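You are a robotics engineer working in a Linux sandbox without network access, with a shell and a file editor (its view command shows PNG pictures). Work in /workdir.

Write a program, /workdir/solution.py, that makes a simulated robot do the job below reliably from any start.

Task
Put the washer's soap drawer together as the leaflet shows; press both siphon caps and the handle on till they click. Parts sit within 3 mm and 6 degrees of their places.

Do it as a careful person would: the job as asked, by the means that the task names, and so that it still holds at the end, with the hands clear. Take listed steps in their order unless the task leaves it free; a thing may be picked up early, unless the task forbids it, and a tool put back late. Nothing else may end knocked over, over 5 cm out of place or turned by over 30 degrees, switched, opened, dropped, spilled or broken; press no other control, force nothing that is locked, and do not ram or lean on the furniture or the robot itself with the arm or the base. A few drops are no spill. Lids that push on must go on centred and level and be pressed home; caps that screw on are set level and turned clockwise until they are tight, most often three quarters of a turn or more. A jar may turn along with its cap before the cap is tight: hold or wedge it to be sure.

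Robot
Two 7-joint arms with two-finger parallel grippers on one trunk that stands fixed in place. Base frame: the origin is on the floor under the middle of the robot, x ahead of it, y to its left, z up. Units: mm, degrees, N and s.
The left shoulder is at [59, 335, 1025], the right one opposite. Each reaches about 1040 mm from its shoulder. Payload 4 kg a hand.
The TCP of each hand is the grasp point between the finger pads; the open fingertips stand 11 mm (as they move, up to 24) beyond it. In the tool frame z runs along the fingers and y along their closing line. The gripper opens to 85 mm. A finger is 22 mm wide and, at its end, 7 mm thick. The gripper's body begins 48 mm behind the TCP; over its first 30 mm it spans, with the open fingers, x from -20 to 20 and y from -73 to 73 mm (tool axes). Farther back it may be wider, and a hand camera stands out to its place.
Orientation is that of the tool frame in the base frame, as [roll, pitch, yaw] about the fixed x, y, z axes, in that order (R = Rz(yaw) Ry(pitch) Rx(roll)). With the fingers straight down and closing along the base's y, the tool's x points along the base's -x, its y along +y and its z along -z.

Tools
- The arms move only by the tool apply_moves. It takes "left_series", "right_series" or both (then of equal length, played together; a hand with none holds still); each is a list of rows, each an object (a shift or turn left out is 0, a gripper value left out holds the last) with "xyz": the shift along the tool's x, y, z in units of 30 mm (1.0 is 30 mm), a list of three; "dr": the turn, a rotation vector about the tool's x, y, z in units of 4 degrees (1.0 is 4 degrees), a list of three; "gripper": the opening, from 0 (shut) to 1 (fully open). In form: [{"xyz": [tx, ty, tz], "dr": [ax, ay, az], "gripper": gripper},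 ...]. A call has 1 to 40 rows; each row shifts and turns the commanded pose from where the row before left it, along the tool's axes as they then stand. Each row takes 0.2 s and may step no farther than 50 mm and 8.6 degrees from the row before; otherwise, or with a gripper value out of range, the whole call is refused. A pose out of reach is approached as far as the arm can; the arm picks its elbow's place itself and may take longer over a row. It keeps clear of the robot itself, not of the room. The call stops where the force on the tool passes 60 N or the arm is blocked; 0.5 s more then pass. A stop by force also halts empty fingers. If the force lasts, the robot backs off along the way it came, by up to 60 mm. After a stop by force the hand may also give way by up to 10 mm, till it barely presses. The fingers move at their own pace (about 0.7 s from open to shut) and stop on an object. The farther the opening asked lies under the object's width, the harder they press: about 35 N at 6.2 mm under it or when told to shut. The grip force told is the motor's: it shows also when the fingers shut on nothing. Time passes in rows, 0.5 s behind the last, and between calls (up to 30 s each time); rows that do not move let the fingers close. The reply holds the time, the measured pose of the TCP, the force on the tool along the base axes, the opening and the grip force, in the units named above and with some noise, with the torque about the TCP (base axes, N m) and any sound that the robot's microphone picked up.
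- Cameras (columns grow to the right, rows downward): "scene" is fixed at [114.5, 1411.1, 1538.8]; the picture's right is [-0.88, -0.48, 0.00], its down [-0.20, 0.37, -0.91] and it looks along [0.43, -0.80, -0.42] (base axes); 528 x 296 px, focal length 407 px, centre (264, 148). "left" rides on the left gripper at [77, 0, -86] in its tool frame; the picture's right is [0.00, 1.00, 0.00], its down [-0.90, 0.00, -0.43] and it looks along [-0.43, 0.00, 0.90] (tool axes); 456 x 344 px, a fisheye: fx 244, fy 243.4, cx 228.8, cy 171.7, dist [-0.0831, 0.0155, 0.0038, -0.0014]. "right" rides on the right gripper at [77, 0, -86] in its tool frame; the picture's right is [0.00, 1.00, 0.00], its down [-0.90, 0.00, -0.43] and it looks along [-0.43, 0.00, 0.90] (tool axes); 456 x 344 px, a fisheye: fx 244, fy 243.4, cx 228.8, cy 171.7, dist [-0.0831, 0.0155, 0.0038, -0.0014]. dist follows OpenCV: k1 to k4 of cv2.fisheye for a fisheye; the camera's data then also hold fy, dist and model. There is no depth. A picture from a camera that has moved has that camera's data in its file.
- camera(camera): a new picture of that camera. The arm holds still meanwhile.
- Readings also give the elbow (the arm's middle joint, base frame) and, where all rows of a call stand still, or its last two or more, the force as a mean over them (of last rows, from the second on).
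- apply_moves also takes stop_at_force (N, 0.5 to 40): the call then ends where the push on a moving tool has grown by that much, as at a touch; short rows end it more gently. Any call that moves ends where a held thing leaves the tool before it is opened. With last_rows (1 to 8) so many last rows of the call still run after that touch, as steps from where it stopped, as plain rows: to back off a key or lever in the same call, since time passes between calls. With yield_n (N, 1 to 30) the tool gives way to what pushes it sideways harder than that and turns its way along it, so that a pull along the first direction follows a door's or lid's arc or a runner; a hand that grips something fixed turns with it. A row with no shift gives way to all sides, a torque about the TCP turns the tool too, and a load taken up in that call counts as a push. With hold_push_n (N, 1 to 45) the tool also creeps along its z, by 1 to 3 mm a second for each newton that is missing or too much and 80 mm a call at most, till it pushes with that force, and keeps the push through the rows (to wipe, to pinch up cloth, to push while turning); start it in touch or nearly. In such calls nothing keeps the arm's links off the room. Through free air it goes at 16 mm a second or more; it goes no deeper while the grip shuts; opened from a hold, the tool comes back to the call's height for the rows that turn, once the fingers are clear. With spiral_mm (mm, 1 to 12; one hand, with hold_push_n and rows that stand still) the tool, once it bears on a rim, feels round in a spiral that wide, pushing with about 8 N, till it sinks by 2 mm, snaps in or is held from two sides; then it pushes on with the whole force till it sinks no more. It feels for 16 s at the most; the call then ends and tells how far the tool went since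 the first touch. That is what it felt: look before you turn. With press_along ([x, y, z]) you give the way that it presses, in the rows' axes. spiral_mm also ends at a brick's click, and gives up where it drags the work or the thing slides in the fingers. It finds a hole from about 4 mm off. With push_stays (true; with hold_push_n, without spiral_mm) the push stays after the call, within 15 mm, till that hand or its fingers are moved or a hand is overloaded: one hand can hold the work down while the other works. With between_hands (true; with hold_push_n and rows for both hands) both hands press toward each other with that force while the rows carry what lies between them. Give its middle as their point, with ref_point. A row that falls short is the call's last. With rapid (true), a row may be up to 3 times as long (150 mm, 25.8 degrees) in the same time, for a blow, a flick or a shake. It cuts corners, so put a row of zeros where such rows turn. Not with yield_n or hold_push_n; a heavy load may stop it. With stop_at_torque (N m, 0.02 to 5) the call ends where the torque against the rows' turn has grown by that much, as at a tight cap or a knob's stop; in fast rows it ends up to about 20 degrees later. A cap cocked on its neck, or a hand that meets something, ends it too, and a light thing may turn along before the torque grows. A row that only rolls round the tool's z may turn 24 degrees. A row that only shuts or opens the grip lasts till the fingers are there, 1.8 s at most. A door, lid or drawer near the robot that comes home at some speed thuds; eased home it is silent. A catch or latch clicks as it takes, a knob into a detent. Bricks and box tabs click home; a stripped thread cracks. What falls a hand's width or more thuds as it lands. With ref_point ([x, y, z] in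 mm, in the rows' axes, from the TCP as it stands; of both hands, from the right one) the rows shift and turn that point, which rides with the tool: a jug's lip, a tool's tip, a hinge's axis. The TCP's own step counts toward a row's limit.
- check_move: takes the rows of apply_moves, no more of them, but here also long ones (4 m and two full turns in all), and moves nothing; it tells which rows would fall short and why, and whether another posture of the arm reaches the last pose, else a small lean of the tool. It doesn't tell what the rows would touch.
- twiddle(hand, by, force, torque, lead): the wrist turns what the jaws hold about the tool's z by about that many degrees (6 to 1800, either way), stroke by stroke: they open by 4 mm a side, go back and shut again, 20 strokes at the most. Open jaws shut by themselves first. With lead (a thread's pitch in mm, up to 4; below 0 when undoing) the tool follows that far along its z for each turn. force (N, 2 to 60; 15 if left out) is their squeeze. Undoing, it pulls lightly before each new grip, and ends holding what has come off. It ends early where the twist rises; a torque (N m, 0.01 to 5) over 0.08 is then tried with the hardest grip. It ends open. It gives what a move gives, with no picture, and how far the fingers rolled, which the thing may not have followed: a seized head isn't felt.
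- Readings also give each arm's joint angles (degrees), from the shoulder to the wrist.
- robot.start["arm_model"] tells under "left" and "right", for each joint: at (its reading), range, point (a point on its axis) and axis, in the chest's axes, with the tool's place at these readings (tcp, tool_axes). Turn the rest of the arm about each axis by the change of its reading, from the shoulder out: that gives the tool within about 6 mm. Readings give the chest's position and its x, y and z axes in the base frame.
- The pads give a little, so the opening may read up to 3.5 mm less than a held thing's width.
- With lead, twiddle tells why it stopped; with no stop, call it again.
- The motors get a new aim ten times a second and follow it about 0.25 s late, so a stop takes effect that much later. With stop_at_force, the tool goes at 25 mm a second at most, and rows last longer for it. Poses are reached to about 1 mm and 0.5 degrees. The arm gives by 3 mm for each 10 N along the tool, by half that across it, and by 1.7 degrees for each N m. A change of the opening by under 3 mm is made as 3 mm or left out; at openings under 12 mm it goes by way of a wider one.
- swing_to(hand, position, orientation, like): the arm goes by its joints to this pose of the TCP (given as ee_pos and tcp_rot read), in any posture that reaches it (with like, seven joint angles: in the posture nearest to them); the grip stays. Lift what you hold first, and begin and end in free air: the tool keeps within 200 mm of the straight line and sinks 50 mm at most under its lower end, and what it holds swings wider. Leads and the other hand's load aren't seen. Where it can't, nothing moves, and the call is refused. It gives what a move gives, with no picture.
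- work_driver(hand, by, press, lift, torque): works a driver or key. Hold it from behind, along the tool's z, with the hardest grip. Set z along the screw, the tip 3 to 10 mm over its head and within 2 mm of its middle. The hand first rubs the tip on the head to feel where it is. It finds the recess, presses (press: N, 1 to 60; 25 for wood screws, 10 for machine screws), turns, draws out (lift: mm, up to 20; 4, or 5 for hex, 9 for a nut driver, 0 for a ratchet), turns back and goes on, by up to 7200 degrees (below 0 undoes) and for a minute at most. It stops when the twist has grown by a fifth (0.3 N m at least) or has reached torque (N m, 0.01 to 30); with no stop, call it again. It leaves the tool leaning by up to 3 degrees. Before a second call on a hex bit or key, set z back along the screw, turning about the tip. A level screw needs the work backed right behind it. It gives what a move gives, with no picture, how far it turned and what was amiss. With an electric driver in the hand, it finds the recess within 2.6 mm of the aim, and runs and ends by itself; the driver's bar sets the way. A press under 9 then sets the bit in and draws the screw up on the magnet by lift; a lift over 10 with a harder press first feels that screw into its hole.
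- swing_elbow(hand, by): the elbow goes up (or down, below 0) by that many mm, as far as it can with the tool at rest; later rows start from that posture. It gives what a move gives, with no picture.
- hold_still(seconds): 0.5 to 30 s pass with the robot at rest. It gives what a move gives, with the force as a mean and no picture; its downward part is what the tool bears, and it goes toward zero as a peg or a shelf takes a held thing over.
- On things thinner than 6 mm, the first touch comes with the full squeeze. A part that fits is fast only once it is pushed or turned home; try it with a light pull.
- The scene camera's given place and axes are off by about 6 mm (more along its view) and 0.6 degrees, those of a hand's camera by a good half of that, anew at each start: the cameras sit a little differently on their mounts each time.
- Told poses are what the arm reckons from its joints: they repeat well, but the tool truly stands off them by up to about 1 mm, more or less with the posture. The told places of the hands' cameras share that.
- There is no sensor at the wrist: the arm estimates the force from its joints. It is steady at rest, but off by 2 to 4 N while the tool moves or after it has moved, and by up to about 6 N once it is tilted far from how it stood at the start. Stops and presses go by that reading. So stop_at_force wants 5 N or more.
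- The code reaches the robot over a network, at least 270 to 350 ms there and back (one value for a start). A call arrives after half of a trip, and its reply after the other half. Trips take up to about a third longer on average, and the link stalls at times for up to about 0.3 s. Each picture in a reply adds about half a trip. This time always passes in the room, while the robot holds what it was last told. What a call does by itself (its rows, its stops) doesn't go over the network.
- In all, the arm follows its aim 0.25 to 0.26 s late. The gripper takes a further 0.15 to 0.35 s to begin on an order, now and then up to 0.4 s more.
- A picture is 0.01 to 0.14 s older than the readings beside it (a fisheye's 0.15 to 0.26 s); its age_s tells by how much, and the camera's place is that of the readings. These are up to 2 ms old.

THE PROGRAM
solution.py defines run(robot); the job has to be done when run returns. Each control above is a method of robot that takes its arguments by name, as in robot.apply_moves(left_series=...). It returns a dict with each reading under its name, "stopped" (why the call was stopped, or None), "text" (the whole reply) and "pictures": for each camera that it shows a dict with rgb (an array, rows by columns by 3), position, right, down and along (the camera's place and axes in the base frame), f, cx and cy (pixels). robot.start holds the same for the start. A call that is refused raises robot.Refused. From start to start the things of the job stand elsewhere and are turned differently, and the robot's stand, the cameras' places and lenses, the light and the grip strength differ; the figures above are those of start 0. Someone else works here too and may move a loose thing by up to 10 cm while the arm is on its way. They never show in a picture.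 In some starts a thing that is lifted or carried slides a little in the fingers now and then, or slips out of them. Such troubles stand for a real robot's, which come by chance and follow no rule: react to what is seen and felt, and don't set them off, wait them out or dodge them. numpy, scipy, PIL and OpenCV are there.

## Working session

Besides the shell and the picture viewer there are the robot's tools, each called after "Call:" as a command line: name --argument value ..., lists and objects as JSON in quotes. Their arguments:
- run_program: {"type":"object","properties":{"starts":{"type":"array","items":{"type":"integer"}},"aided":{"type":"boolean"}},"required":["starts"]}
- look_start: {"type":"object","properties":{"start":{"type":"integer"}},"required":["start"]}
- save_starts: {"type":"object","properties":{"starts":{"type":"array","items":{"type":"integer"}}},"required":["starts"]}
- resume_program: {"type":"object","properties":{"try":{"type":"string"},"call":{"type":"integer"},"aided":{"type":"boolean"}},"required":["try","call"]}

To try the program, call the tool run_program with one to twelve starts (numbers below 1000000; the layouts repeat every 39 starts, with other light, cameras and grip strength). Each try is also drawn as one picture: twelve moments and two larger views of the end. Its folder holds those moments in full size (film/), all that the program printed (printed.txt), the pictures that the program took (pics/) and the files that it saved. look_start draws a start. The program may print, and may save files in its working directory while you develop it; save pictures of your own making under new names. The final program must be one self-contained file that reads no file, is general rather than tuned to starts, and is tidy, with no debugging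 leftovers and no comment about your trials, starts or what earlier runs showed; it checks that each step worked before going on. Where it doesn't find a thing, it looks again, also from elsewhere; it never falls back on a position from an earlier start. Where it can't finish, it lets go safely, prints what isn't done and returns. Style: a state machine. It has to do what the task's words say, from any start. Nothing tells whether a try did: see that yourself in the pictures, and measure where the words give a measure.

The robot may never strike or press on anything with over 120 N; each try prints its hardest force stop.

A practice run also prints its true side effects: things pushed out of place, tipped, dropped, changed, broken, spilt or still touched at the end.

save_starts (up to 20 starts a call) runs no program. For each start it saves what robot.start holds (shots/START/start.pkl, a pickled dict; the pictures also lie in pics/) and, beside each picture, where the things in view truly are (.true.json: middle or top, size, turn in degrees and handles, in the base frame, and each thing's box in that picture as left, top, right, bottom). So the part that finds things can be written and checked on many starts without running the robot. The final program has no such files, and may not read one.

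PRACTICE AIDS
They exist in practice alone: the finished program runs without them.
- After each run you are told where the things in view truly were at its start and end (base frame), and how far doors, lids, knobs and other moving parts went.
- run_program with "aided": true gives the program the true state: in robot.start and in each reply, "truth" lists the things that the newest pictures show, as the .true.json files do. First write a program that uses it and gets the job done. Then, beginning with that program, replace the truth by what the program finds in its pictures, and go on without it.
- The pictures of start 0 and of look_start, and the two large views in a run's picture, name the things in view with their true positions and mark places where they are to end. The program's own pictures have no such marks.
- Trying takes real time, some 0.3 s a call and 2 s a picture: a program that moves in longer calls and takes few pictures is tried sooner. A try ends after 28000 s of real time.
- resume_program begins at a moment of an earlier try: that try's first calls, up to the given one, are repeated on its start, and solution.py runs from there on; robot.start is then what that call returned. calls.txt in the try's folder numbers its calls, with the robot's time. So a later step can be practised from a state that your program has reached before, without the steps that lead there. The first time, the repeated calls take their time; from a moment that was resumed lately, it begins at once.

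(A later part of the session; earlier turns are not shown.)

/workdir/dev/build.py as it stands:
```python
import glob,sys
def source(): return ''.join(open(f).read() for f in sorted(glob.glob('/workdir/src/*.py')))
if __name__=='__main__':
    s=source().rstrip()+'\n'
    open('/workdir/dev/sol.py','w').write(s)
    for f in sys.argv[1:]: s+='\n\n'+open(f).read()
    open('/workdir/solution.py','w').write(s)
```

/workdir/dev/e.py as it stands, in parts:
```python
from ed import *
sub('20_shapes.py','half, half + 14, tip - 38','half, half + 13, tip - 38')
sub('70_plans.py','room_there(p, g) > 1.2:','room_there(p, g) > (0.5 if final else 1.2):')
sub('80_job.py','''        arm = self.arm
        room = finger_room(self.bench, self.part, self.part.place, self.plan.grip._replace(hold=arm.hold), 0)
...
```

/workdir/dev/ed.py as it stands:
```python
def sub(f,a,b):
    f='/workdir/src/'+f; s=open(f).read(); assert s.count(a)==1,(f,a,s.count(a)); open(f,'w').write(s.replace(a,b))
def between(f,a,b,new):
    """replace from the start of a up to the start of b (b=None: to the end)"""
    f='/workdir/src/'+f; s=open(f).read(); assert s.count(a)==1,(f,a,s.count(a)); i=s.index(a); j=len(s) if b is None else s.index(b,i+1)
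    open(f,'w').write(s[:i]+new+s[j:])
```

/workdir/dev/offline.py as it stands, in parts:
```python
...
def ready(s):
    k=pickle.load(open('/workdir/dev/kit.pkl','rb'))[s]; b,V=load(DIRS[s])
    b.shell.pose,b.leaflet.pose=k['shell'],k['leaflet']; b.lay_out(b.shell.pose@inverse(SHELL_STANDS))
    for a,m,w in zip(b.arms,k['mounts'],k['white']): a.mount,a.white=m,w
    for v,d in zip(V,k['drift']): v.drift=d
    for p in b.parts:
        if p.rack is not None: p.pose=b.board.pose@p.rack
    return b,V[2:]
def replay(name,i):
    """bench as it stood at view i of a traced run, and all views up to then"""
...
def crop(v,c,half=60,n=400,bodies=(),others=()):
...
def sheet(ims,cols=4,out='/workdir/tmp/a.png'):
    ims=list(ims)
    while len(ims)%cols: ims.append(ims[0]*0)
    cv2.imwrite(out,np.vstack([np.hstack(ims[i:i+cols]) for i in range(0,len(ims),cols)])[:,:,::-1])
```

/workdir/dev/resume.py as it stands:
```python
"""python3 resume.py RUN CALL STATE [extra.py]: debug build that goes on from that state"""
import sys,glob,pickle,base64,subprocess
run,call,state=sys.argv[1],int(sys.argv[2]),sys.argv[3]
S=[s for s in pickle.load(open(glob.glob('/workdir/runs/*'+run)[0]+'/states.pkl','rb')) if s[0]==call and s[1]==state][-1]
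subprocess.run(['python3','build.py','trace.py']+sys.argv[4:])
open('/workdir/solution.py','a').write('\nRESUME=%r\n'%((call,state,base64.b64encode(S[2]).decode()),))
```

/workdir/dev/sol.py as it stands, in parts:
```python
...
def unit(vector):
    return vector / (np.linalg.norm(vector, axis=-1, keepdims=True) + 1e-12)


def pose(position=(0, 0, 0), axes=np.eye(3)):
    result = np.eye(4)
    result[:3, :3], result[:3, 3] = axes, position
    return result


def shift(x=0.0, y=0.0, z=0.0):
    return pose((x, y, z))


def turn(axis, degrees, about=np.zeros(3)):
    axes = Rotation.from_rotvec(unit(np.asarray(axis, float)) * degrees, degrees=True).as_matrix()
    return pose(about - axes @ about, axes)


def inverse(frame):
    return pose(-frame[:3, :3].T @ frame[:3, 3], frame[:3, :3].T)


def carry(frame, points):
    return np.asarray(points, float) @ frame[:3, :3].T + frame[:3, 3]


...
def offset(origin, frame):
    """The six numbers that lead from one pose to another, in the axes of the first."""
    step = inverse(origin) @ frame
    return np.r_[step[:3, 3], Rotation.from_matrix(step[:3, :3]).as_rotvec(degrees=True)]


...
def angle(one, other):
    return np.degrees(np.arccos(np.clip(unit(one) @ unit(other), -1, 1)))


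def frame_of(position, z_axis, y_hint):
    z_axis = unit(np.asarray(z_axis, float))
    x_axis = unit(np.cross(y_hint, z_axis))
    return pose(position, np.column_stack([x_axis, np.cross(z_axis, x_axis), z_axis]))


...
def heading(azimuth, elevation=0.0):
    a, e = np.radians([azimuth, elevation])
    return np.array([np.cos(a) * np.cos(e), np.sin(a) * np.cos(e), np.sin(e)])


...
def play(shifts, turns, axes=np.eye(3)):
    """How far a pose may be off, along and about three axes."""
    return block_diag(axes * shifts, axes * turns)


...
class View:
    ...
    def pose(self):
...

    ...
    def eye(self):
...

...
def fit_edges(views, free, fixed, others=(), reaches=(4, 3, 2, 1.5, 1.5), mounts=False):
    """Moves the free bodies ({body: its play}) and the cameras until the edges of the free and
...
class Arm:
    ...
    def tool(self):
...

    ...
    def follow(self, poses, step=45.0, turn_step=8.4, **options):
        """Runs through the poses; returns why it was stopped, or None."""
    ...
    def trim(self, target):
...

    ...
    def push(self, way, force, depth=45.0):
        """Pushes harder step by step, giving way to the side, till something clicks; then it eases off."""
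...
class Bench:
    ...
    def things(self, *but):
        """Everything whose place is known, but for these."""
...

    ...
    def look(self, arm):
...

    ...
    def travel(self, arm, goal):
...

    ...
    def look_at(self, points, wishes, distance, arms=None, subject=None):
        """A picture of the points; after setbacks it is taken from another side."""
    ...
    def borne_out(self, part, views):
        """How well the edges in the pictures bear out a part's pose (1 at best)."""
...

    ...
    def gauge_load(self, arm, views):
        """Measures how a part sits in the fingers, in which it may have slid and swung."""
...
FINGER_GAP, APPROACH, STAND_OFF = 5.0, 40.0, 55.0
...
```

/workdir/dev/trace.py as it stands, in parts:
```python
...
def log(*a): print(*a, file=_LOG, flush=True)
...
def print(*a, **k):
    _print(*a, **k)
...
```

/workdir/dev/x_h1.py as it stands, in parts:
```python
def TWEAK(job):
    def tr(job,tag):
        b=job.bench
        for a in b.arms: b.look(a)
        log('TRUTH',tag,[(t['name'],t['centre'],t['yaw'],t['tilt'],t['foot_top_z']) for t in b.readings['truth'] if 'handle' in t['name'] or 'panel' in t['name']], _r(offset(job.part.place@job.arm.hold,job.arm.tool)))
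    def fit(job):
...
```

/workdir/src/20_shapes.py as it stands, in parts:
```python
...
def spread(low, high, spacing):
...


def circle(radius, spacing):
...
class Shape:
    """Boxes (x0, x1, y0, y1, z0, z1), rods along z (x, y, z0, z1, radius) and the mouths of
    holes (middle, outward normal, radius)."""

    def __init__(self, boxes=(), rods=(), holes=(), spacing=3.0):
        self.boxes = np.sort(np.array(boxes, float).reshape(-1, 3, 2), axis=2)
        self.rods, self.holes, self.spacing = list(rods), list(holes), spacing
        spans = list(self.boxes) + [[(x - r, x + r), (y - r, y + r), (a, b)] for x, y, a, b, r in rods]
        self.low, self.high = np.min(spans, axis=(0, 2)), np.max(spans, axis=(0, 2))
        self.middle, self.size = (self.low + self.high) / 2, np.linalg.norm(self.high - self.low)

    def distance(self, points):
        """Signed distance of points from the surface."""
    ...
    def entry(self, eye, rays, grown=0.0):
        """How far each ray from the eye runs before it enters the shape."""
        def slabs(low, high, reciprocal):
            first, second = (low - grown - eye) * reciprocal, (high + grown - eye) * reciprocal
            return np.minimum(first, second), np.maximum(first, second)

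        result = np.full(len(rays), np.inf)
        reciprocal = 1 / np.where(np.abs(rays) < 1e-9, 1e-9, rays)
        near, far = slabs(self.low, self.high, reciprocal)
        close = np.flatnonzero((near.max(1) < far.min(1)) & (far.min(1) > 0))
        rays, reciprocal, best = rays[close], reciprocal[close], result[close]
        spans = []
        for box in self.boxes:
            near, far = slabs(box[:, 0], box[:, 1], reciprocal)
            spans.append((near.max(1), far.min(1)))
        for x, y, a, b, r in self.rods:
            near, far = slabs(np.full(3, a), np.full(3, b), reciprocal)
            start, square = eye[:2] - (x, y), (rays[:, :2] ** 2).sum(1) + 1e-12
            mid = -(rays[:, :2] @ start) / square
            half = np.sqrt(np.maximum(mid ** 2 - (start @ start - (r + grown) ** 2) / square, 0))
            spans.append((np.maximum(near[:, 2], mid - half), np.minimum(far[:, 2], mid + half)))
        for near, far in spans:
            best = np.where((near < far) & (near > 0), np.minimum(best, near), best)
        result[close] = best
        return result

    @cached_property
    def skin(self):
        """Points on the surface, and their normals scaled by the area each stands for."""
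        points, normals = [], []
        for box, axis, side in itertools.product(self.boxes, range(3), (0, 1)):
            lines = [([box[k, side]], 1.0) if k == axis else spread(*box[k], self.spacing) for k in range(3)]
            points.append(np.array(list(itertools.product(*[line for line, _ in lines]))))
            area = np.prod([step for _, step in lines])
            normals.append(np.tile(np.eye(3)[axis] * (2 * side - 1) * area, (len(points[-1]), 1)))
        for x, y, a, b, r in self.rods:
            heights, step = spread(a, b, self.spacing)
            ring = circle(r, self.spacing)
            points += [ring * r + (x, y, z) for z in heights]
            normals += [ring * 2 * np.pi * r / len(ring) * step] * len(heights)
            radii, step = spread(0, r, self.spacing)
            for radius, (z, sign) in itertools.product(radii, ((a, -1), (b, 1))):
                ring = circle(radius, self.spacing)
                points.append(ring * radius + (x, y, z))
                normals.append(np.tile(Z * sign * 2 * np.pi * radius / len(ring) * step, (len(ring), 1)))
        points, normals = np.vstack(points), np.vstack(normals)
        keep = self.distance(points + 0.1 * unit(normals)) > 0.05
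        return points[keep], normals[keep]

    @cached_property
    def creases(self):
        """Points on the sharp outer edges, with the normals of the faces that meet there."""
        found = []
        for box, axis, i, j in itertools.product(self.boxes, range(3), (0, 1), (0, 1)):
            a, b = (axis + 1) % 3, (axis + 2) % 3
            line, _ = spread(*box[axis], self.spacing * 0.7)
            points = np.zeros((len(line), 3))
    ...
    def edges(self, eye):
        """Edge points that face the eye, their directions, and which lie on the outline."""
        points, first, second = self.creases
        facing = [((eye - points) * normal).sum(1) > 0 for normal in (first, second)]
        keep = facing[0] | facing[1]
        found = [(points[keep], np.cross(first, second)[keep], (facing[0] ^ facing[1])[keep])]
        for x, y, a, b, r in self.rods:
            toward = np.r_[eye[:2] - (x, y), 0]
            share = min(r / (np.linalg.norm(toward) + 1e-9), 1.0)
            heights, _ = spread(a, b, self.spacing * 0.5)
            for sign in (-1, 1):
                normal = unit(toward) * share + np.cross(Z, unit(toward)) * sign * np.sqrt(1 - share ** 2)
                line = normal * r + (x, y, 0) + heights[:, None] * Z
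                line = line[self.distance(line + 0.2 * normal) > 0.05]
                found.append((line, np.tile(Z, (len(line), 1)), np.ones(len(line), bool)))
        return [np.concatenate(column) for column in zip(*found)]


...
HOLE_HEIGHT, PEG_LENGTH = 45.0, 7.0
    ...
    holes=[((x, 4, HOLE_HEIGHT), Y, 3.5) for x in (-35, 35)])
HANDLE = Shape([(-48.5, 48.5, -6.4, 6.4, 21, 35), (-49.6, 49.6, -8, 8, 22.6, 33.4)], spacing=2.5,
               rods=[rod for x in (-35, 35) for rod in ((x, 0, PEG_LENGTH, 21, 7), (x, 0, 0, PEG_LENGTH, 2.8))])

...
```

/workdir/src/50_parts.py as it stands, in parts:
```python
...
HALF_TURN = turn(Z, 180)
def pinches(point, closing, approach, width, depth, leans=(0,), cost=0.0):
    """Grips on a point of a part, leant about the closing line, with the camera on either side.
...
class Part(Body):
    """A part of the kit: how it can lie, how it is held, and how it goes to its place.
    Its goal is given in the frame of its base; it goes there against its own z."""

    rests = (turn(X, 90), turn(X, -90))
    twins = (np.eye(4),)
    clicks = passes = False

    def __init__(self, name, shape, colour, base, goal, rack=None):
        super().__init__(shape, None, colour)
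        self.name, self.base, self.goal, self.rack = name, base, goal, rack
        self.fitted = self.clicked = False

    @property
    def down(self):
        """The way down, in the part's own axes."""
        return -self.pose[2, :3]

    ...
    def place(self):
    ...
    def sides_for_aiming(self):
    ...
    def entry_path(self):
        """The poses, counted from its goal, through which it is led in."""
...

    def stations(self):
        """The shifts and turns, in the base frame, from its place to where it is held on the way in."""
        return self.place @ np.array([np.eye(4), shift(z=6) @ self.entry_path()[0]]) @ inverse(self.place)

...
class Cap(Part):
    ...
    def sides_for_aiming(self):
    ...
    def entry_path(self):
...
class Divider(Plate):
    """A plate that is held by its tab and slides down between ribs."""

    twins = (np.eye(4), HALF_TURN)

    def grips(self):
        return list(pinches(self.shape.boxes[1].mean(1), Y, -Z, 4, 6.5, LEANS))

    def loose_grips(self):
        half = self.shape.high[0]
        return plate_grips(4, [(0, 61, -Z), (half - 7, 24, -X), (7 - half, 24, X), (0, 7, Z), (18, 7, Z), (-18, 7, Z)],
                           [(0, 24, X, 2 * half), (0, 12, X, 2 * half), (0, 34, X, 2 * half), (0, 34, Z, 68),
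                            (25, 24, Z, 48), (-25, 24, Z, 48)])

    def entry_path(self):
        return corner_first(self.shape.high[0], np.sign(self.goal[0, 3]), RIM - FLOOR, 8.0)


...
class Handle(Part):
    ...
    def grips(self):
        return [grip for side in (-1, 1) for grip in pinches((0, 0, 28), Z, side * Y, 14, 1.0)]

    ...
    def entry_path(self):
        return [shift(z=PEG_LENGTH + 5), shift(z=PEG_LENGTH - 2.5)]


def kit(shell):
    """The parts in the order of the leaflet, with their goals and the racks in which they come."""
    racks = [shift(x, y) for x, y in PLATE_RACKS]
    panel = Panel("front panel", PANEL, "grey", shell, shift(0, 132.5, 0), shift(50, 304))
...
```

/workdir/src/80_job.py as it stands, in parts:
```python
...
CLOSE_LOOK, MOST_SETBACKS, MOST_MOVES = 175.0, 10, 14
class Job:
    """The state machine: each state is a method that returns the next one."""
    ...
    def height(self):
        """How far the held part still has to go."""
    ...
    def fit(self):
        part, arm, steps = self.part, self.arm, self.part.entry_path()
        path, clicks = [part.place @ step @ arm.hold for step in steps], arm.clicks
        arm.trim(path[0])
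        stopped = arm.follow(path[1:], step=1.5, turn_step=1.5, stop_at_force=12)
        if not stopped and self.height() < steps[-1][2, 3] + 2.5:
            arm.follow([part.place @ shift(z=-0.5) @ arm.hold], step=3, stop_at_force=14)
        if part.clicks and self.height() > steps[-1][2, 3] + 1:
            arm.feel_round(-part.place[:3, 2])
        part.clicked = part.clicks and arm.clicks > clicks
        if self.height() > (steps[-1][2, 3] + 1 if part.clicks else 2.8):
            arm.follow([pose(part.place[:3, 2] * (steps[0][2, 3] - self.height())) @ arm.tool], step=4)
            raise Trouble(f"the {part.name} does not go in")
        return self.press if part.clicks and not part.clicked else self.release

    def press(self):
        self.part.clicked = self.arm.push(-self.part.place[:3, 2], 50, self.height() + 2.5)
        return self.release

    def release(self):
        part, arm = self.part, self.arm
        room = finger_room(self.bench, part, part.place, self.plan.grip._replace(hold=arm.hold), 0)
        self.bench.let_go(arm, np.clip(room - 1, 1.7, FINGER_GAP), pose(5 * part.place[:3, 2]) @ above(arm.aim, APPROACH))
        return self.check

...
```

```bash
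cd /workdir/dev; export OMP_NUM_THREADS=1 OPENBLAS_NUM_THREADS=1; grep -n "creases" ../src/*.py | cut -c1-150; python3 - <<'E'
from ed import *
sub('20_shapes.py','''    """Boxes (x0, x1, y0, y1, z0, z1), rods along z (x, y, z0, z1, radius) and the mouths of
    holes (middle, outward normal, radius)."""

    def __init__(self, boxes=(), rods=(), holes=(), spacing=3.0):''','''    """Boxes (x0, x1, y0, y1, z0, z1), whose edges may be rounded, rods along z (x, y, z0, z1, radius)
    and the mouths of holes (middle, outward normal, radius)."""

    def __init__(self, boxes=(), rods=(), holes=(), spacing=3.0, rounding=0.0):''')
sub('20_shapes.py','''self.rods, self.holes, self.spacing = list(rods), list(holes), spacing''','''self.rods, self.holes, self.spacing, self.rounding = list(rods), list(holes), spacing, rounding''')
sub('20_shapes.py','''            near, far = slabs(box[:, 0], box[:, 1], reciprocal)''','''            near, far = slabs(box[:, 0] + 0.45 * self.rounding, box[:, 1] - 0.45 * self.rounding, reciprocal)''')
between('20_shapes.py','''    @cached_property
    def creases(self):''','''    @cached_property
    def hull''','''    @cached_property
    def creases(self):
        """Points on the outer edges, with the normals of the faces that meet there and the edge's radius."""
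        found = []
        for box, axis, i, j in itertools.product(self.boxes, range(3), (0, 1), (0, 1)):
            a, b = (axis + 1) % 3, (axis + 2) % 3
            line, _ = spread(*box[axis] + (self.rounding, -self.rounding), self.spacing * 0.7)
            points = np.zeros((len(line), 3))
            points[:, axis], points[:, a], points[:, b] = line, box[a, i], box[b, j]
            found.append(np.broadcast_arrays(points, np.eye(3)[a] * (2 * i - 1), np.eye(3)[b] * (2 * j - 1), self.rounding))
        for x, y, a, b, r in self.rods:
            ring = circle(r, self.spacing * 0.5)
            found += [np.broadcast_arrays(ring * r + (x, y, z), ring, Z * sign, 0) for z, sign in ((a, -1), (b, 1))]
        points, first, second, radii = (np.vstack(column) for column in zip(*found))
        keep = np.all([self.distance(points + 0.2 * side) > 0.05
                       for side in (first + second, first - second, second - first)], axis=0)
        found = [(points[keep], first[keep], second[keep], radii[keep])]
        for middle, normal, r in self.holes:
            ring = circle(r, self.spacing * 0.5) @ frame_of(middle, normal, (1, 2, 3))[:3, :3].T
            found.append(np.broadcast_arrays(ring * r + middle, -ring, np.asarray(normal, float), 0))
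        return [np.vstack(column) for column in zip(*found)]

''')
between('20_shapes.py','''        points, first, second = self.creases
''','''        for x, y, a, b, r in self.rods:
            toward''','''        points, first, second, radii = self.creases
        facing = [((eye - points) * normal).sum(1) > 0 for normal in (first, second)]
        keep, outline, ways = facing[0] | facing[1], facing[0] ^ facing[1], np.cross(first, second)
        grazed = unit(np.cross(ways, eye - points)) * np.where(facing[0], 1, -1)[:, None]
        points = points + radii * (np.where(outline[:, None], grazed, unit(first + second)) - first - second)
        found = [(points[keep], ways[keep], outline[keep])]
''')
between('20_shapes.py','HANDLE = Shape(','''               rods=[rod for x in (-35, 35)''','''HANDLE = Shape([(-50, 50, -8, 8, 21, 35)], spacing=2.5, rounding=2.0,
''')
E
cat > /tmp/v.py <<'E'
import sys; sys.path.insert(0,'/workdir/dev')
import offline
from offline import *
C=((0,135),(1,101),(2,94),(3,96),(7,86),(12,93),(13,145),(17,118),(22,85),(26,96),(28,83))
D=[replay(f'022_start{s}',i) for s,i in C]
rods=HANDLE.rods
for r in (1.0,1.5,2,2.5,3):
    sh=Shape([(-50,50,-8,8,21,35)],rods=rods,spacing=2.5,rounding=r); out=[]; E=[]
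    for (s,i),(b,V) in zip(C,D):
        h=b.parts[-1]; h.shape=sh; arm=[a for a in b.arms if a.load][0]
        h.pose=arm.tool@inverse(arm.hold)
        if s==22: h.pose=shift(z=-5)@h.pose
        for v in V[-2:]: v.drift=np.zeros(6)
        fit_edges(V[-2:],{h:play((3,0.7,3),(2.5,5,1.5),arm.tool[:3,:3])},[],b.things(h),reaches=(5,4,3,2,1.5,1.5))
        T=[t for t in b.readings['truth'] if 'handle' in t['name']][0]
        z=carry(h.pose,list(itertools.product((-50,50),(-8,8),(0,35))))[:,2]
        out.append(round(float(b.borne_out(h,V[-2:])),2)); E.append([*(h.middle-T['centre']),z.min()-T['foot_top_z'][0],z.max()-T['foot_top_z'][1],angle(h.pose[:3,2],Z)-T['tilt']])
    print(r,out,np.round(np.mean(out),3),np.round(np.sqrt(np.mean(np.square(E),0)),2))
    if r==2: print(np.round(E,1))
E
python3 /tmp/v.py
```

```text
../src/20_shapes.py:85:    def creases(self):
../src/20_shapes.py:109:        return np.vstack([self.skin[0], self.creases[0]])
../src/20_shapes.py:113:        points, first, second = self.creases
../src/50_parts.py:65:        points = self.shape.creases[0]
../src/60_bench.py:34:        local, points = inverse(self.frame) @ poses, np.vstack([shape.creases[0][::3], shape.skin[0][::17]])
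1.0 [0.73, 0.64, 0.61, 0.7, 0.48, 0.74, 0.77, 0.6, 0.68, 0.63, 0.66] 0.658 [0.46 0.71 0.79 1.66 1.22 2.35]
1.5 [0.74, 0.7, 0.6, 0.71, 0.51, 0.76, 0.8, 0.62, 0.71, 0.68, 0.67] 0.682 [0.4  0.71 0.79 1.61 1.25 2.13]
2 [0.73, 0.71, 0.62, 0.75, 0.53, 0.77, 0.81, 0.61, 0.77, 0.72, 0.67] 0.699 [0.37 0.72 0.83 1.61 1.26 1.94]
[[-0.1  0.1 -0.4 -0.2  0.4  1.7]
 [-0.2 -1.  -0.4  0.2  0.1 -0.8]
 [ 0.4 -0.9  1.2  4.2 -0.7  2.9]
 [-0.6 -0.3  1.1  1.   1.2  2.4]
 [-0.3 -1.3  0.1 -2.3  2.5  1. ]
 [ 0.4  0.9  0.8 -0.3  1.   1.9]
 [-0.3 -0.5  0.3  0.  -0.4  1.2]
 [ 0.3 -0.9 -1.7 -1.8 -1.5  2.5]
 [ 0.5  0.4  0.1 -1.   1.3  2.1]
 [ 0.3 -0.4  1.   0.   1.9  1.7]
 [-0.5 -0.1  0.2 -0.3 -0.2 -2. ]]
2.5 [0.76, 0.76, 0.66, 0.78, 0.59, 0.76, 0.84, 0.68, 0.79, 0.78, 0.69] 0.735 [0.31 0.66 0.86 1.68 1.32 2.  ]
3 [0.76, 0.76, 0.7, 0.75, 0.58, 0.77, 0.85, 0.71, 0.79, 0.75, 0.7] 0.738 [0.29 0.65 0.92 1.7  1.26 1.71]
```

```bash
cd /workdir/dev; python3 - <<'E'
from ed import *
sub('20_shapes.py','rounding=2.0,','rounding=2.7,')
sub('50_parts.py','''    clicks = passes = False

''','''    clicks = passes = False
    hardest_push, least_gap = 50.0, 1.7

''')
sub('50_parts.py','''    def stations(self):''','''    def guided(self, hold):
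        """The pose of the tool, in the frame of the part, by which it is led in."""
        return hold

    def stations(self):''')
sub('50_parts.py','''    twins = (np.eye(4), HALF_TURN)
    clicks = True
''','''    twins = (np.eye(4), HALF_TURN)
    clicks, hardest_push, least_gap = True, 17.0, 0.6
''')
sub('50_parts.py','''        return [shift(z=PEG_LENGTH + 5), shift(z=PEG_LENGTH - 2.5)]
''','''        return [shift(z=PEG_LENGTH + 5), shift(z=PEG_LENGTH - 2.5)]

    def guided(self, hold):
        """The finger behind the bar only just fits there; the hand leans away from the panel, about the pegs."""
        return turn(X, -2.5 - np.degrees(np.arcsin(hold[2, 2])), about=2 * Z) @ hold
''')
sub('50_parts.py','pinches((0, 0, 28), Z, side * Y, 14, 1.0)]','pinches((0, 0, 28), Z, side * Y, 14, 0.5)]')
sub('80_job.py','''        path, clicks = [part.place @ step @ arm.hold for step in steps], arm.clicks
        arm.trim(path[0])
        stopped = arm.follow(path[1:], step=1.5, turn_step=1.5, stop_at_force=12)
        if not stopped and self.height() < steps[-1][2, 3] + 2.5:
            arm.follow([part.place @ shift(z=-0.5) @ arm.hold], step=3, stop_at_force=14)
''','''        path, clicks = [part.place @ step @ part.guided(arm.hold) for step in steps + [shift(z=-0.5)]], arm.clicks
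        arm.trim(path[0])
        stopped = arm.follow(path[1:-1], step=1.5, turn_step=1.5, stop_at_force=12)
        if not stopped and self.height() < steps[-1][2, 3] + 2.5:
            arm.follow(path[-1:], step=3, stop_at_force=14)
''')
sub('80_job.py','self.arm.push(-self.part.place[:3, 2], 50, self.height() + 2.5)','self.arm.push(-self.part.place[:3, 2], self.part.hardest_push, self.height() + 3.5)')
sub('80_job.py','np.clip(room - 1, 1.7, FINGER_GAP)','np.clip(room - 1, part.least_gap, FINGER_GAP)')
E
cat > x_h2.py <<'E'
def TWEAK(job):
    def aim(job):
        b=job.bench; part,arm=job.part,job.arm
        b.travel(arm, part.place @ shift(z=6) @ part.entry_path()[0] @ arm.hold)
        V=[]
        for az,el in ((-135,45),(-105,55),(135,35),(-165,15)):
            V.append(b.look_at(part.marks(),[heading(az,el)],CLOSE_LOOK,subject=part))
            o=V[-1].eye-part.middle; log('VIEW',np.round([np.degrees(np.arctan2(o[1],o[0])),90-angle(o,Z),np.linalg.norm(o)]))
        marks = np.vstack([part.marks(25), carry(part.place @ part.entry_path()[-1] @ inverse(part.pose), part.marks(8))])
        V+=[b.look_at(marks, part.sides_for_aiming(), CLOSE_LOOK, subject=part), b.look(arm)]
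        b.gauge_load(arm,V)
        log('TRUTH',[(t['name'],t['centre'],t['yaw'],t['tilt'],t['foot_top_z']) for t in b.readings['truth'] if 'handle' in t['name'] or 'panel' in t['name']])
        return job.fit
    Job.aim=aim
    Job.recover=lambda job: None
E
grep -h "== aim \[handle\]" ../runs/022_start{7,17}/log.txt;  python3 resume.py 022_start2 454 aim x_h2.py
```

```text
== aim [handle] t=1009 cpu=130 views=83 call=426
== aim [handle] t=1025 cpu=138 views=85 call=433
== aim [handle] t=1466 cpu=203 views=117 call=598
```

Call:
resume_program --try "022_start2" --call 454 --aided true

```text
start 2: the program ran to its end; ended at 1203 s after 41 calls; force stops 0; side effects: none; picture: runs/028_start2/film.png
truly, at the start (base frame, mm): long divider middle [528.0, -70.0, 785.0], turned -90.0 degrees; short divider middle [713.0, -260.0, 784.0], turned -90.0 degrees; gel flap middle [713.0, -340.0, 784.0], turned -90.0 degrees; sieve middle [613.0, -260.0, 784.0], turned -90.0 degrees; short divider middle [613.0, -340.0, 784.0], turned -90.0 degrees; softener cover middle [533.0, 176.0, 763.0], turned -90.0 degrees; front panel middle [678.0, 250.0, 790.0], turned 180.0 degrees; siphon cap middle [560.0, -289.0, 761.0], turned -13.0 degrees; siphon cap middle [498.0, -422.0, 751.0], turned -52.0 degrees; drawer handle middle [729.0, 304.0, 753.0], turned -13.0 degrees; soap drawer shell middle [683.0, -66.0, 778.0], turned -90.0 degrees; soap drawer job board middle [628.0, -50.0, 752.0], turned -90.0 degrees; soap drawer leaflet middle [885.0, -50.0, 873.0], turned -90.0 degrees
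truly, at the end (base frame, mm): long divider middle [684.0, -71.0, 789.0], turned -90.0 degrees; short divider middle [650.0, -51.0, 788.0], turned -90.0 degrees; gel flap middle [718.0, -31.0, 788.0], turned -90.0 degrees; sieve middle [718.0, -156.0, 788.0], turned -90.0 degrees; short divider middle [650.0, -121.0, 788.0], turned -90.0 degrees; softener cover middle [651.0, -1.0, 813.0], turned -90.0 degrees; front panel middle [685.0, 58.0, 790.0], turned 180.0 degrees; siphon cap middle [650.0, -21.0, 775.0], turned -93.0 degrees; siphon cap middle [650.0, -86.0, 775.0], turned -100.0 degrees; drawer handle middle [685.0, 77.0, 795.0], turned 180.0 degrees
The drawer is put together.
```

```bash
cd /workdir/dev; ./sl 200;  python3 resume.py 022_start28 422 aim x_h2.py
```

```text
VIEW [-164.   44.  221.]
VIEW [-94.  64. 219.]
VIEW [176.  36. 226.]
VIEW [176.  36. 226.]
  gauge handle 0.71 moved [-0.7, 1.8, 0.4, 0.9, 0.5, 3.7] to place [-1.3, 1.7, 18.9, 2.1, 0.3, 3.9] shell [-0.1, -0.2, -0.4, 0, -0.1, -0.1] [0.5, -0.7, 0.3] [0, 1, 2, 3, 4, 5]
TRUTH [('front panel', [685, 58, 790], -180, 90, [750, 830]), ('drawer handle', [683, 96, 794], -180, 88, [782, 806])]
== fit [handle] t=1151 cpu=22 views=6 call=477
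 l 3  F [-1, -1, -1] open 14.0 38.4 [-0.3, 1.3, 12, -1.3, -0.1, 0.3] 
 l 3  F [-1, 1, -1] open 14.0 38.5 [0.2, -0.6, 12.6, -1.9, -0.1, -0.1] 
 l 7 s12 F [-1, 1, -0] open 14.0 38.4 [0.2, -0.3, 4.5, -1.9, -0.1, -0.1] 
 l 4 s14 F [0, 4, 0] open 14.0 39.2 [-0, -0.2, 1.2, -1.6, -0.1, -0.1] 
== press [handle] t=1173 cpu=22 views=6 call=481
 l 3  F [-0, 5, 1] open 14.0 38.5 [0.4, 0, -0.2, -1.2, 0.1, -0.1] heard: snap
 l 3  F [0, 3, -0] open 14.0 38.7 [0.1, -0.2, 0.2, -1.2, 0.4, -0.2] 
== release [handle] t=1176 cpu=22 views=6 call=483
== check [handle] t=1184 cpu=22 views=6 call=487
  gauge handle 0.83 moved [0.5, 0.2, -0.7, -0.4, 0.1, -0.3] to place [0.5, 0.4, 0.2, -0.4, -0.1, -0.4] shell [0.2, 1.1, -0.1, 0, -0, -0.1] [-0.1, -1.1, 0.1] [6, 7]
== done [handle] t=1184 cpu=22 views=8 call=489
== choose_part [handle] t=1184 cpu=22 views=8 call=489
== finish [handle] t=1184 cpu=22 views=8 call=489
!! The drawer is put together.
```

Call:
resume_program --try "022_start28" --call 422 --aided true

```text
start 28: the program ran to its end; ended at 1047 s after 35 calls; force stops 0; side effects: none; picture: runs/029_start28/film.png
truly, at the start (base frame, mm): long divider middle [428.0, -20.0, 785.0], turned -90.0 degrees; short divider middle [613.0, -210.0, 784.0], turned -90.0 degrees; gel flap middle [613.0, -290.0, 784.0], turned -90.0 degrees; sieve middle [513.0, -210.0, 784.0], turned -90.0 degrees; short divider middle [513.0, -290.0, 784.0], turned -90.0 degrees; softener cover middle [433.0, 226.0, 763.0], turned -90.0 degrees; front panel middle [578.0, 300.0, 790.0], turned 180.0 degrees; siphon cap middle [512.0, -374.0, 751.0], turned -47.0 degrees; siphon cap middle [598.0, -331.0, 761.0], turned 20.0 degrees; drawer handle middle [561.0, 230.0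, 761.0], turned -174.0 degrees; soap drawer shell middle [583.0, -16.0, 778.0], turned -90.0 degrees; soap drawer job board middle [528.0, 0.0, 752.0], turned -90.0 degrees; soap drawer leaflet middle [792.0, -2.0, 873.0], turned -91.0 degrees
truly, at the end (base frame, mm): long divider middle [583.0, -21.0, 789.0], turned -90.0 degrees; short divider middle [549.0, -1.0, 788.0], turned -89.0 degrees; gel flap middle [617.0, 19.0, 788.0], turned -90.0 degrees; sieve middle [617.0, -105.0, 788.0], turned -90.0 degrees; short divider middle [550.0, -71.0, 788.0], turned -90.0 degrees; softener cover middle [549.0, 48.0, 813.0], turned -89.0 degrees; front panel middle [583.0, 108.0, 790.0], turned -180.0 degrees; siphon cap middle [549.0, -36.0, 775.0], turned 105.0 degrees; siphon cap middle [549.0, 29.0, 775.0], turned 38.0 degrees; drawer handle middle [583.0, 127.0, 795.0], turned -180.0 degrees
The drawer is put together.
```

```bash
cd /workdir/dev; ./sl 200;  python3 resume.py 022_start12 497 aim x_h2.py
```

```text
VIEW [-156.   47.  215.]
VIEW [-152.   55.  178.]
VIEW [174.  44. 217.]
VIEW [-170.   22.  251.]
  gauge handle 0.74 moved [0, -1, 0.5, -2.4, 0, 0.2] to place [0.2, -0.6, 18.2, -2, 0.4, 0.3] shell [-0.1, 0.4, 0.4, -0, -0.1, -0.1] [-0.6, -0.1, -0.2] [0, 1, 2, 3, 4, 5]
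TRUTH [('front panel', [583, 107, 790], -180, 90, [750, 830]), ('drawer handle', [583, 144, 795], -180, 93, [786, 804])]
== fit [handle] t=1012 cpu=13 views=6 call=440
 l 3  F [-2, 0, -2] open 14.4 29.0 [0, 0.4, 12, -4.9, 0.4, -0.1] 
 l 3  F [-2, 0, -2] open 14.4 28.7 [0.4, -0.7, 12.2, -4.8, -0.1, -0.1] 
 l 7 s12 F [-2, 0, -2] open 14.4 28.5 [0, -0.3, 4.8, -4.8, -0.1, -0.1] 
 l 4 s14 F [-1, 3, -0] open 14.0 28.5 [-0.2, -0.4, 1.1, -4.5, -0.1, -0.1] 
== press [handle] t=1022 cpu=13 views=6 call=444
 l 3  F [-3, 4, 0] open 14.0 29.3 [0.2, -0.9, 0.2, -4.3, -0.2, 0.1] heard: snap
 l 3  F [-3, 1, -0] open 14.0 28.2 [0.1, -0.9, 1.2, -4.1, -0.1, 0.1] 
== release [handle] t=1025 cpu=13 views=6 call=446
== check [handle] t=1032 cpu=13 views=6 call=450
  gauge handle 0.8 moved [-0, -0.3, 0.9, -0.9, 0.1, -0.2] to place [0, 0.1, 0.2, -0.2, -0.1, -0.4] shell [-0, -0.2, 0, -0, -0, 0.1] [-1.1, -0.6, -0] [6, 7]
== done [handle] t=1032 cpu=14 views=8 call=452
== choose_part [handle] t=1032 cpu=14 views=8 call=452
== finish [handle] t=1032 cpu=14 views=8 call=452
!! The drawer is put together.
```

Call:
resume_program --try "022_start12" --call 497 --aided true

```text
start 12: the program ran to its end; ended at 1255 s after 34 calls; force stops 0; side effects: none; picture: runs/030_start12/film.png
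truly, at the start (base frame, mm): long divider middle [378.0, 30.0, 785.0], turned -90.0 degrees; short divider middle [563.0, -160.0, 784.0], turned -90.0 degrees; gel flap middle [563.0, -240.0, 784.0], turned -90.0 degrees; sieve middle [463.0, -160.0, 784.0], turned -90.0 degrees; short divider middle [463.0, -240.0, 784.0], turned -90.0 degrees; softener cover middle [371.0, 378.0, 761.0], turned -178.0 degrees; front panel middle [528.0, 350.0, 790.0], turned 180.0 degrees; siphon cap middle [430.0, 165.0, 761.0], turned -85.0 degrees; siphon cap middle [427.0, -200.0, 761.0], turned -119.0 degrees; drawer handle middle [492.0, 271.0, 758.0], turned -139.0 degrees; soap drawer shell middle [533.0, 34.0, 778.0], turned -90.0 degrees; soap drawer job board middle [478.0, 50.0, 752.0], turned -90.0 degrees; soap drawer leaflet middle [735.0, 50.0, 873.0], turned -90.0 degrees
truly, at the end (base frame, mm): long divider middle [532.0, 30.0, 789.0], turned -90.0 degrees; short divider middle [498.0, 49.0, 788.0], turned -90.0 degrees; gel flap middle [567.0, 70.0, 788.0], turned 90.0 degrees; sieve middle [566.0, -55.0, 788.0], turned -91.0 degrees; short divider middle [498.0, -21.0, 788.0], turned -90.0 degrees; softener cover middle [498.0, 99.0, 813.0], turned -90.0 degrees; front panel middle [533.0, 158.0, 790.0], turned 180.0 degrees; siphon cap middle [498.0, 79.0, 775.0], turned -24.0 degrees; siphon cap middle [498.0, 14.0, 775.0], turned -39.0 degrees; drawer handle middle [533.0, 177.0, 795.0], turned 180.0 degrees
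The drawer is put together.
```

```bash
cd /workdir/dev; ./sl 200
```

```text
VIEW [-154.   45.  209.]
VIEW [-154.   45.  209.]
VIEW [177.  34. 211.]
VIEW [-168.   23.  244.]
  gauge handle 0.83 moved [-1.4, -0.3, 0.1, 0, -0.1, -0.6] to place [0, -1.9, 18.1, 0.1, 0, -1] shell [-1, -0.1, 0.4, 0.1, 0.1, -0] [-0.2, 0.6, 0.2] [0, 1, 2, 3, 4, 5]
TRUTH [('front panel', [532, 158, 790], -180, 90, [750, 830]), ('drawer handle', [532, 195, 797], 180, 90, [788, 805])]
== fit [handle] t=1222 cpu=10 views=6 call=515
 l 3  F [-1, 2, 1] open 14.1 38.0 [0.7, -0.5, 12, -2.4, -0, -0.1] 
 l 7 s12 F [-0, 2, 0] open 14.1 37.5 [0.8, -0.3, 4.7, -2.4, -0, -0.2] 
 l 4 s14 F [-2, 4, 3] open 14.1 37.6 [0.6, -0.4, 1.3, -2.1, -0, -0.2] 
== press [handle] t=1230 cpu=10 views=6 call=518
 l 3  F [-2, 7, 3] open 14.1 37.9 [0.9, -0.3, 0.1, -1.9, -0.1, -0.1] 
 l 3  F [-2, 9, 3] open 14.1 37.9 [0.6, -0.5, -1.1, -1.5, -0.1, -0.1] heard: snap
 l 3  F [-1, 3, 2] open 14.1 37.3 [0.5, -0.5, -1, -1.1, -0.1, -0] 
== release [handle] t=1234 cpu=10 views=6 call=521
== check [handle] t=1242 cpu=10 views=6 call=525
  gauge handle 0.79 moved [0.2, -0.4, -0.7, -0.8, 0.2, 0.1] to place [-0, 0.1, 0.1, -0.1, -0, 0.2] shell [-0.2, 1.6, -0, 0, 0, -0.1] [-0.8, 0.7, 0.7] [6, 7]
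== done [handle] t=1242 cpu=11 views=8 call=527
== choose_part [handle] t=1242 cpu=11 views=8 call=527
== finish [handle] t=1242 cpu=11 views=8 call=527
!! The drawer is put together.
```

```bash
cd /workdir/dev; export OMP_NUM_THREADS=1 OPENBLAS_NUM_THREADS=1; cat > /tmp/v.py <<'E'
import sys; sys.path.insert(0,'/workdir/dev')
from offline import *
ims=[]
for n in ('028_start2','029_start28','030_start12'):
    for sub in ((0,1,2,3,4,5),(4,5),(0,4,5),(1,4,5),(3,4,5),(0,5),(3,5),(1,3,5)):
        b,V=replay(n,5); h=b.parts[-1]; arm=[a for a in b.arms if a.load][0]
        h.pose=arm.tool@inverse(arm.hold)
        b.gauge_load(arm,[V[i] for i in sub])
        rel=inverse(h.place)@h.pose
        print(n,sub,np.round(offset(h.place,h.pose),1),'pegs',np.round(carry(rel,[(-35,0,0),(35,0,0)])[:,:2]-[(-35,0),(35,0)],1).ravel())
        if len(sub)==6: ims+=[crop(V[i],h.middle,65,390,[h],b.things(h)) for i in (0,1,3,5)]
sheet(ims,4)
E
python3 /tmp/v.py
```

```text
028_start2 (0, 1, 2, 3, 4, 5) [-1.3  1.7 18.9  2.1  0.3  3.9] pegs [-1.2 -0.6 -1.3  4.1]
028_start2 (4, 5) [-2.3  8.8 18.6  0.3  0.3 15.8] pegs [-1.  -0.8 -3.6 18.3]
028_start2 (0, 4, 5) [-0.8  0.8 19.1  2.6 -0.1  1.6] pegs [-0.8 -0.1 -0.8  1.8]
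028_start2 (1, 4, 5) [-1.2  1.  19.2  1.8 -0.1  3.3] pegs [-1.2 -1.  -1.3  3. ]
028_start2 (3, 4, 5) [-1.2  1.  18.3  0.5  0.8  3.1] pegs [-1.1 -0.9 -1.2  2.9]
028_start2 (0, 5) [-0.9  1.  19.2  2.9 -0.2  1.7] pegs [-0.9  0.  -1.   2.1]
028_start2 (3, 5) [-1.1 -0.1 18.9  0.7 -0.   1.6] pegs [-1.1 -1.  -1.1  0.9]
028_start2 (1, 3, 5) [-1.3  0.6 19.   0.8  0.1  3.3] pegs [-1.3 -1.4 -1.4  2.6]
029_start28 (0, 1, 2, 3, 4, 5) [ 0.2 -0.6 18.2 -2.   0.4  0.3] pegs [ 0.2 -0.7  0.2 -0.4]
029_start28 (4, 5) [ 0.  -0.7 18.2 -2.1  0.5  0.6] pegs [ 0.  -1.   0.  -0.3]
029_start28 (0, 4, 5) [ 0.2 -0.8 18.2 -2.3  0.4  0.3] pegs [ 0.2 -0.9  0.2 -0.6]
029_start28 (1, 4, 5) [ 0.2 -0.9 18.2 -2.5  0.4  0.3] pegs [ 0.2 -1.   0.2 -0.7]
029_start28 (3, 4, 5) [ 0.1 -0.8 18.2 -2.4  0.4  0.5] pegs [ 0.1 -1.1  0.1 -0.5]
029_start28 (0, 5) [ 0.3 -0.6 18.2 -1.7  0.4 -0.1] pegs [ 0.3 -0.6  0.3 -0.7]
029_start28 (3, 5) [-0.  -0.6 18.2 -1.9  0.4  0.5] pegs [-0.  -0.9 -0.  -0.2]
029_start28 (1, 3, 5) [ 0.2 -0.7 18.3 -2.   0.4  0.3] pegs [ 0.2 -0.9  0.2 -0.5]
030_start12 (0, 1, 2, 3, 4, 5) [ 0.  -1.9 18.1  0.1  0.  -1. ] pegs [ 0.  -1.2  0.  -2.5]
030_start12 (4, 5) [ 0.1 -1.8 17.9 -0.4  0.  -1.3] pegs [ 0.1 -1.   0.1 -2.7]
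030_start12 (0, 4, 5) [ 0.1 -1.8 18.1  0.5  0.  -1.4] pegs [ 0.1 -0.9  0.1 -2.7]
030_start12 (1, 4, 5) [ 0.1 -1.8 18.1  0.4  0.1 -1.4] pegs [ 0.1 -1.   0.  -2.7]
030_start12 (3, 4, 5) [-0.2 -1.8 18.1 -0.2  0.  -0.6] pegs [-0.2 -1.5 -0.2 -2.2]
030_start12 (0, 5) [ 0.1 -1.6 18.1  0.9  0.1 -1.5] pegs [ 0.1 -0.7  0.  -2.5]
030_start12 (3, 5) [-1.  -0.7 18.1 -0.1  0.4 -0.6] pegs [-1.  -0.3 -1.  -1. ]
030_start12 (1, 3, 5) [-0.  -1.8 18.1  0.4  0.1 -1. ] pegs [-0.  -1.2 -0.  -2.4]
```

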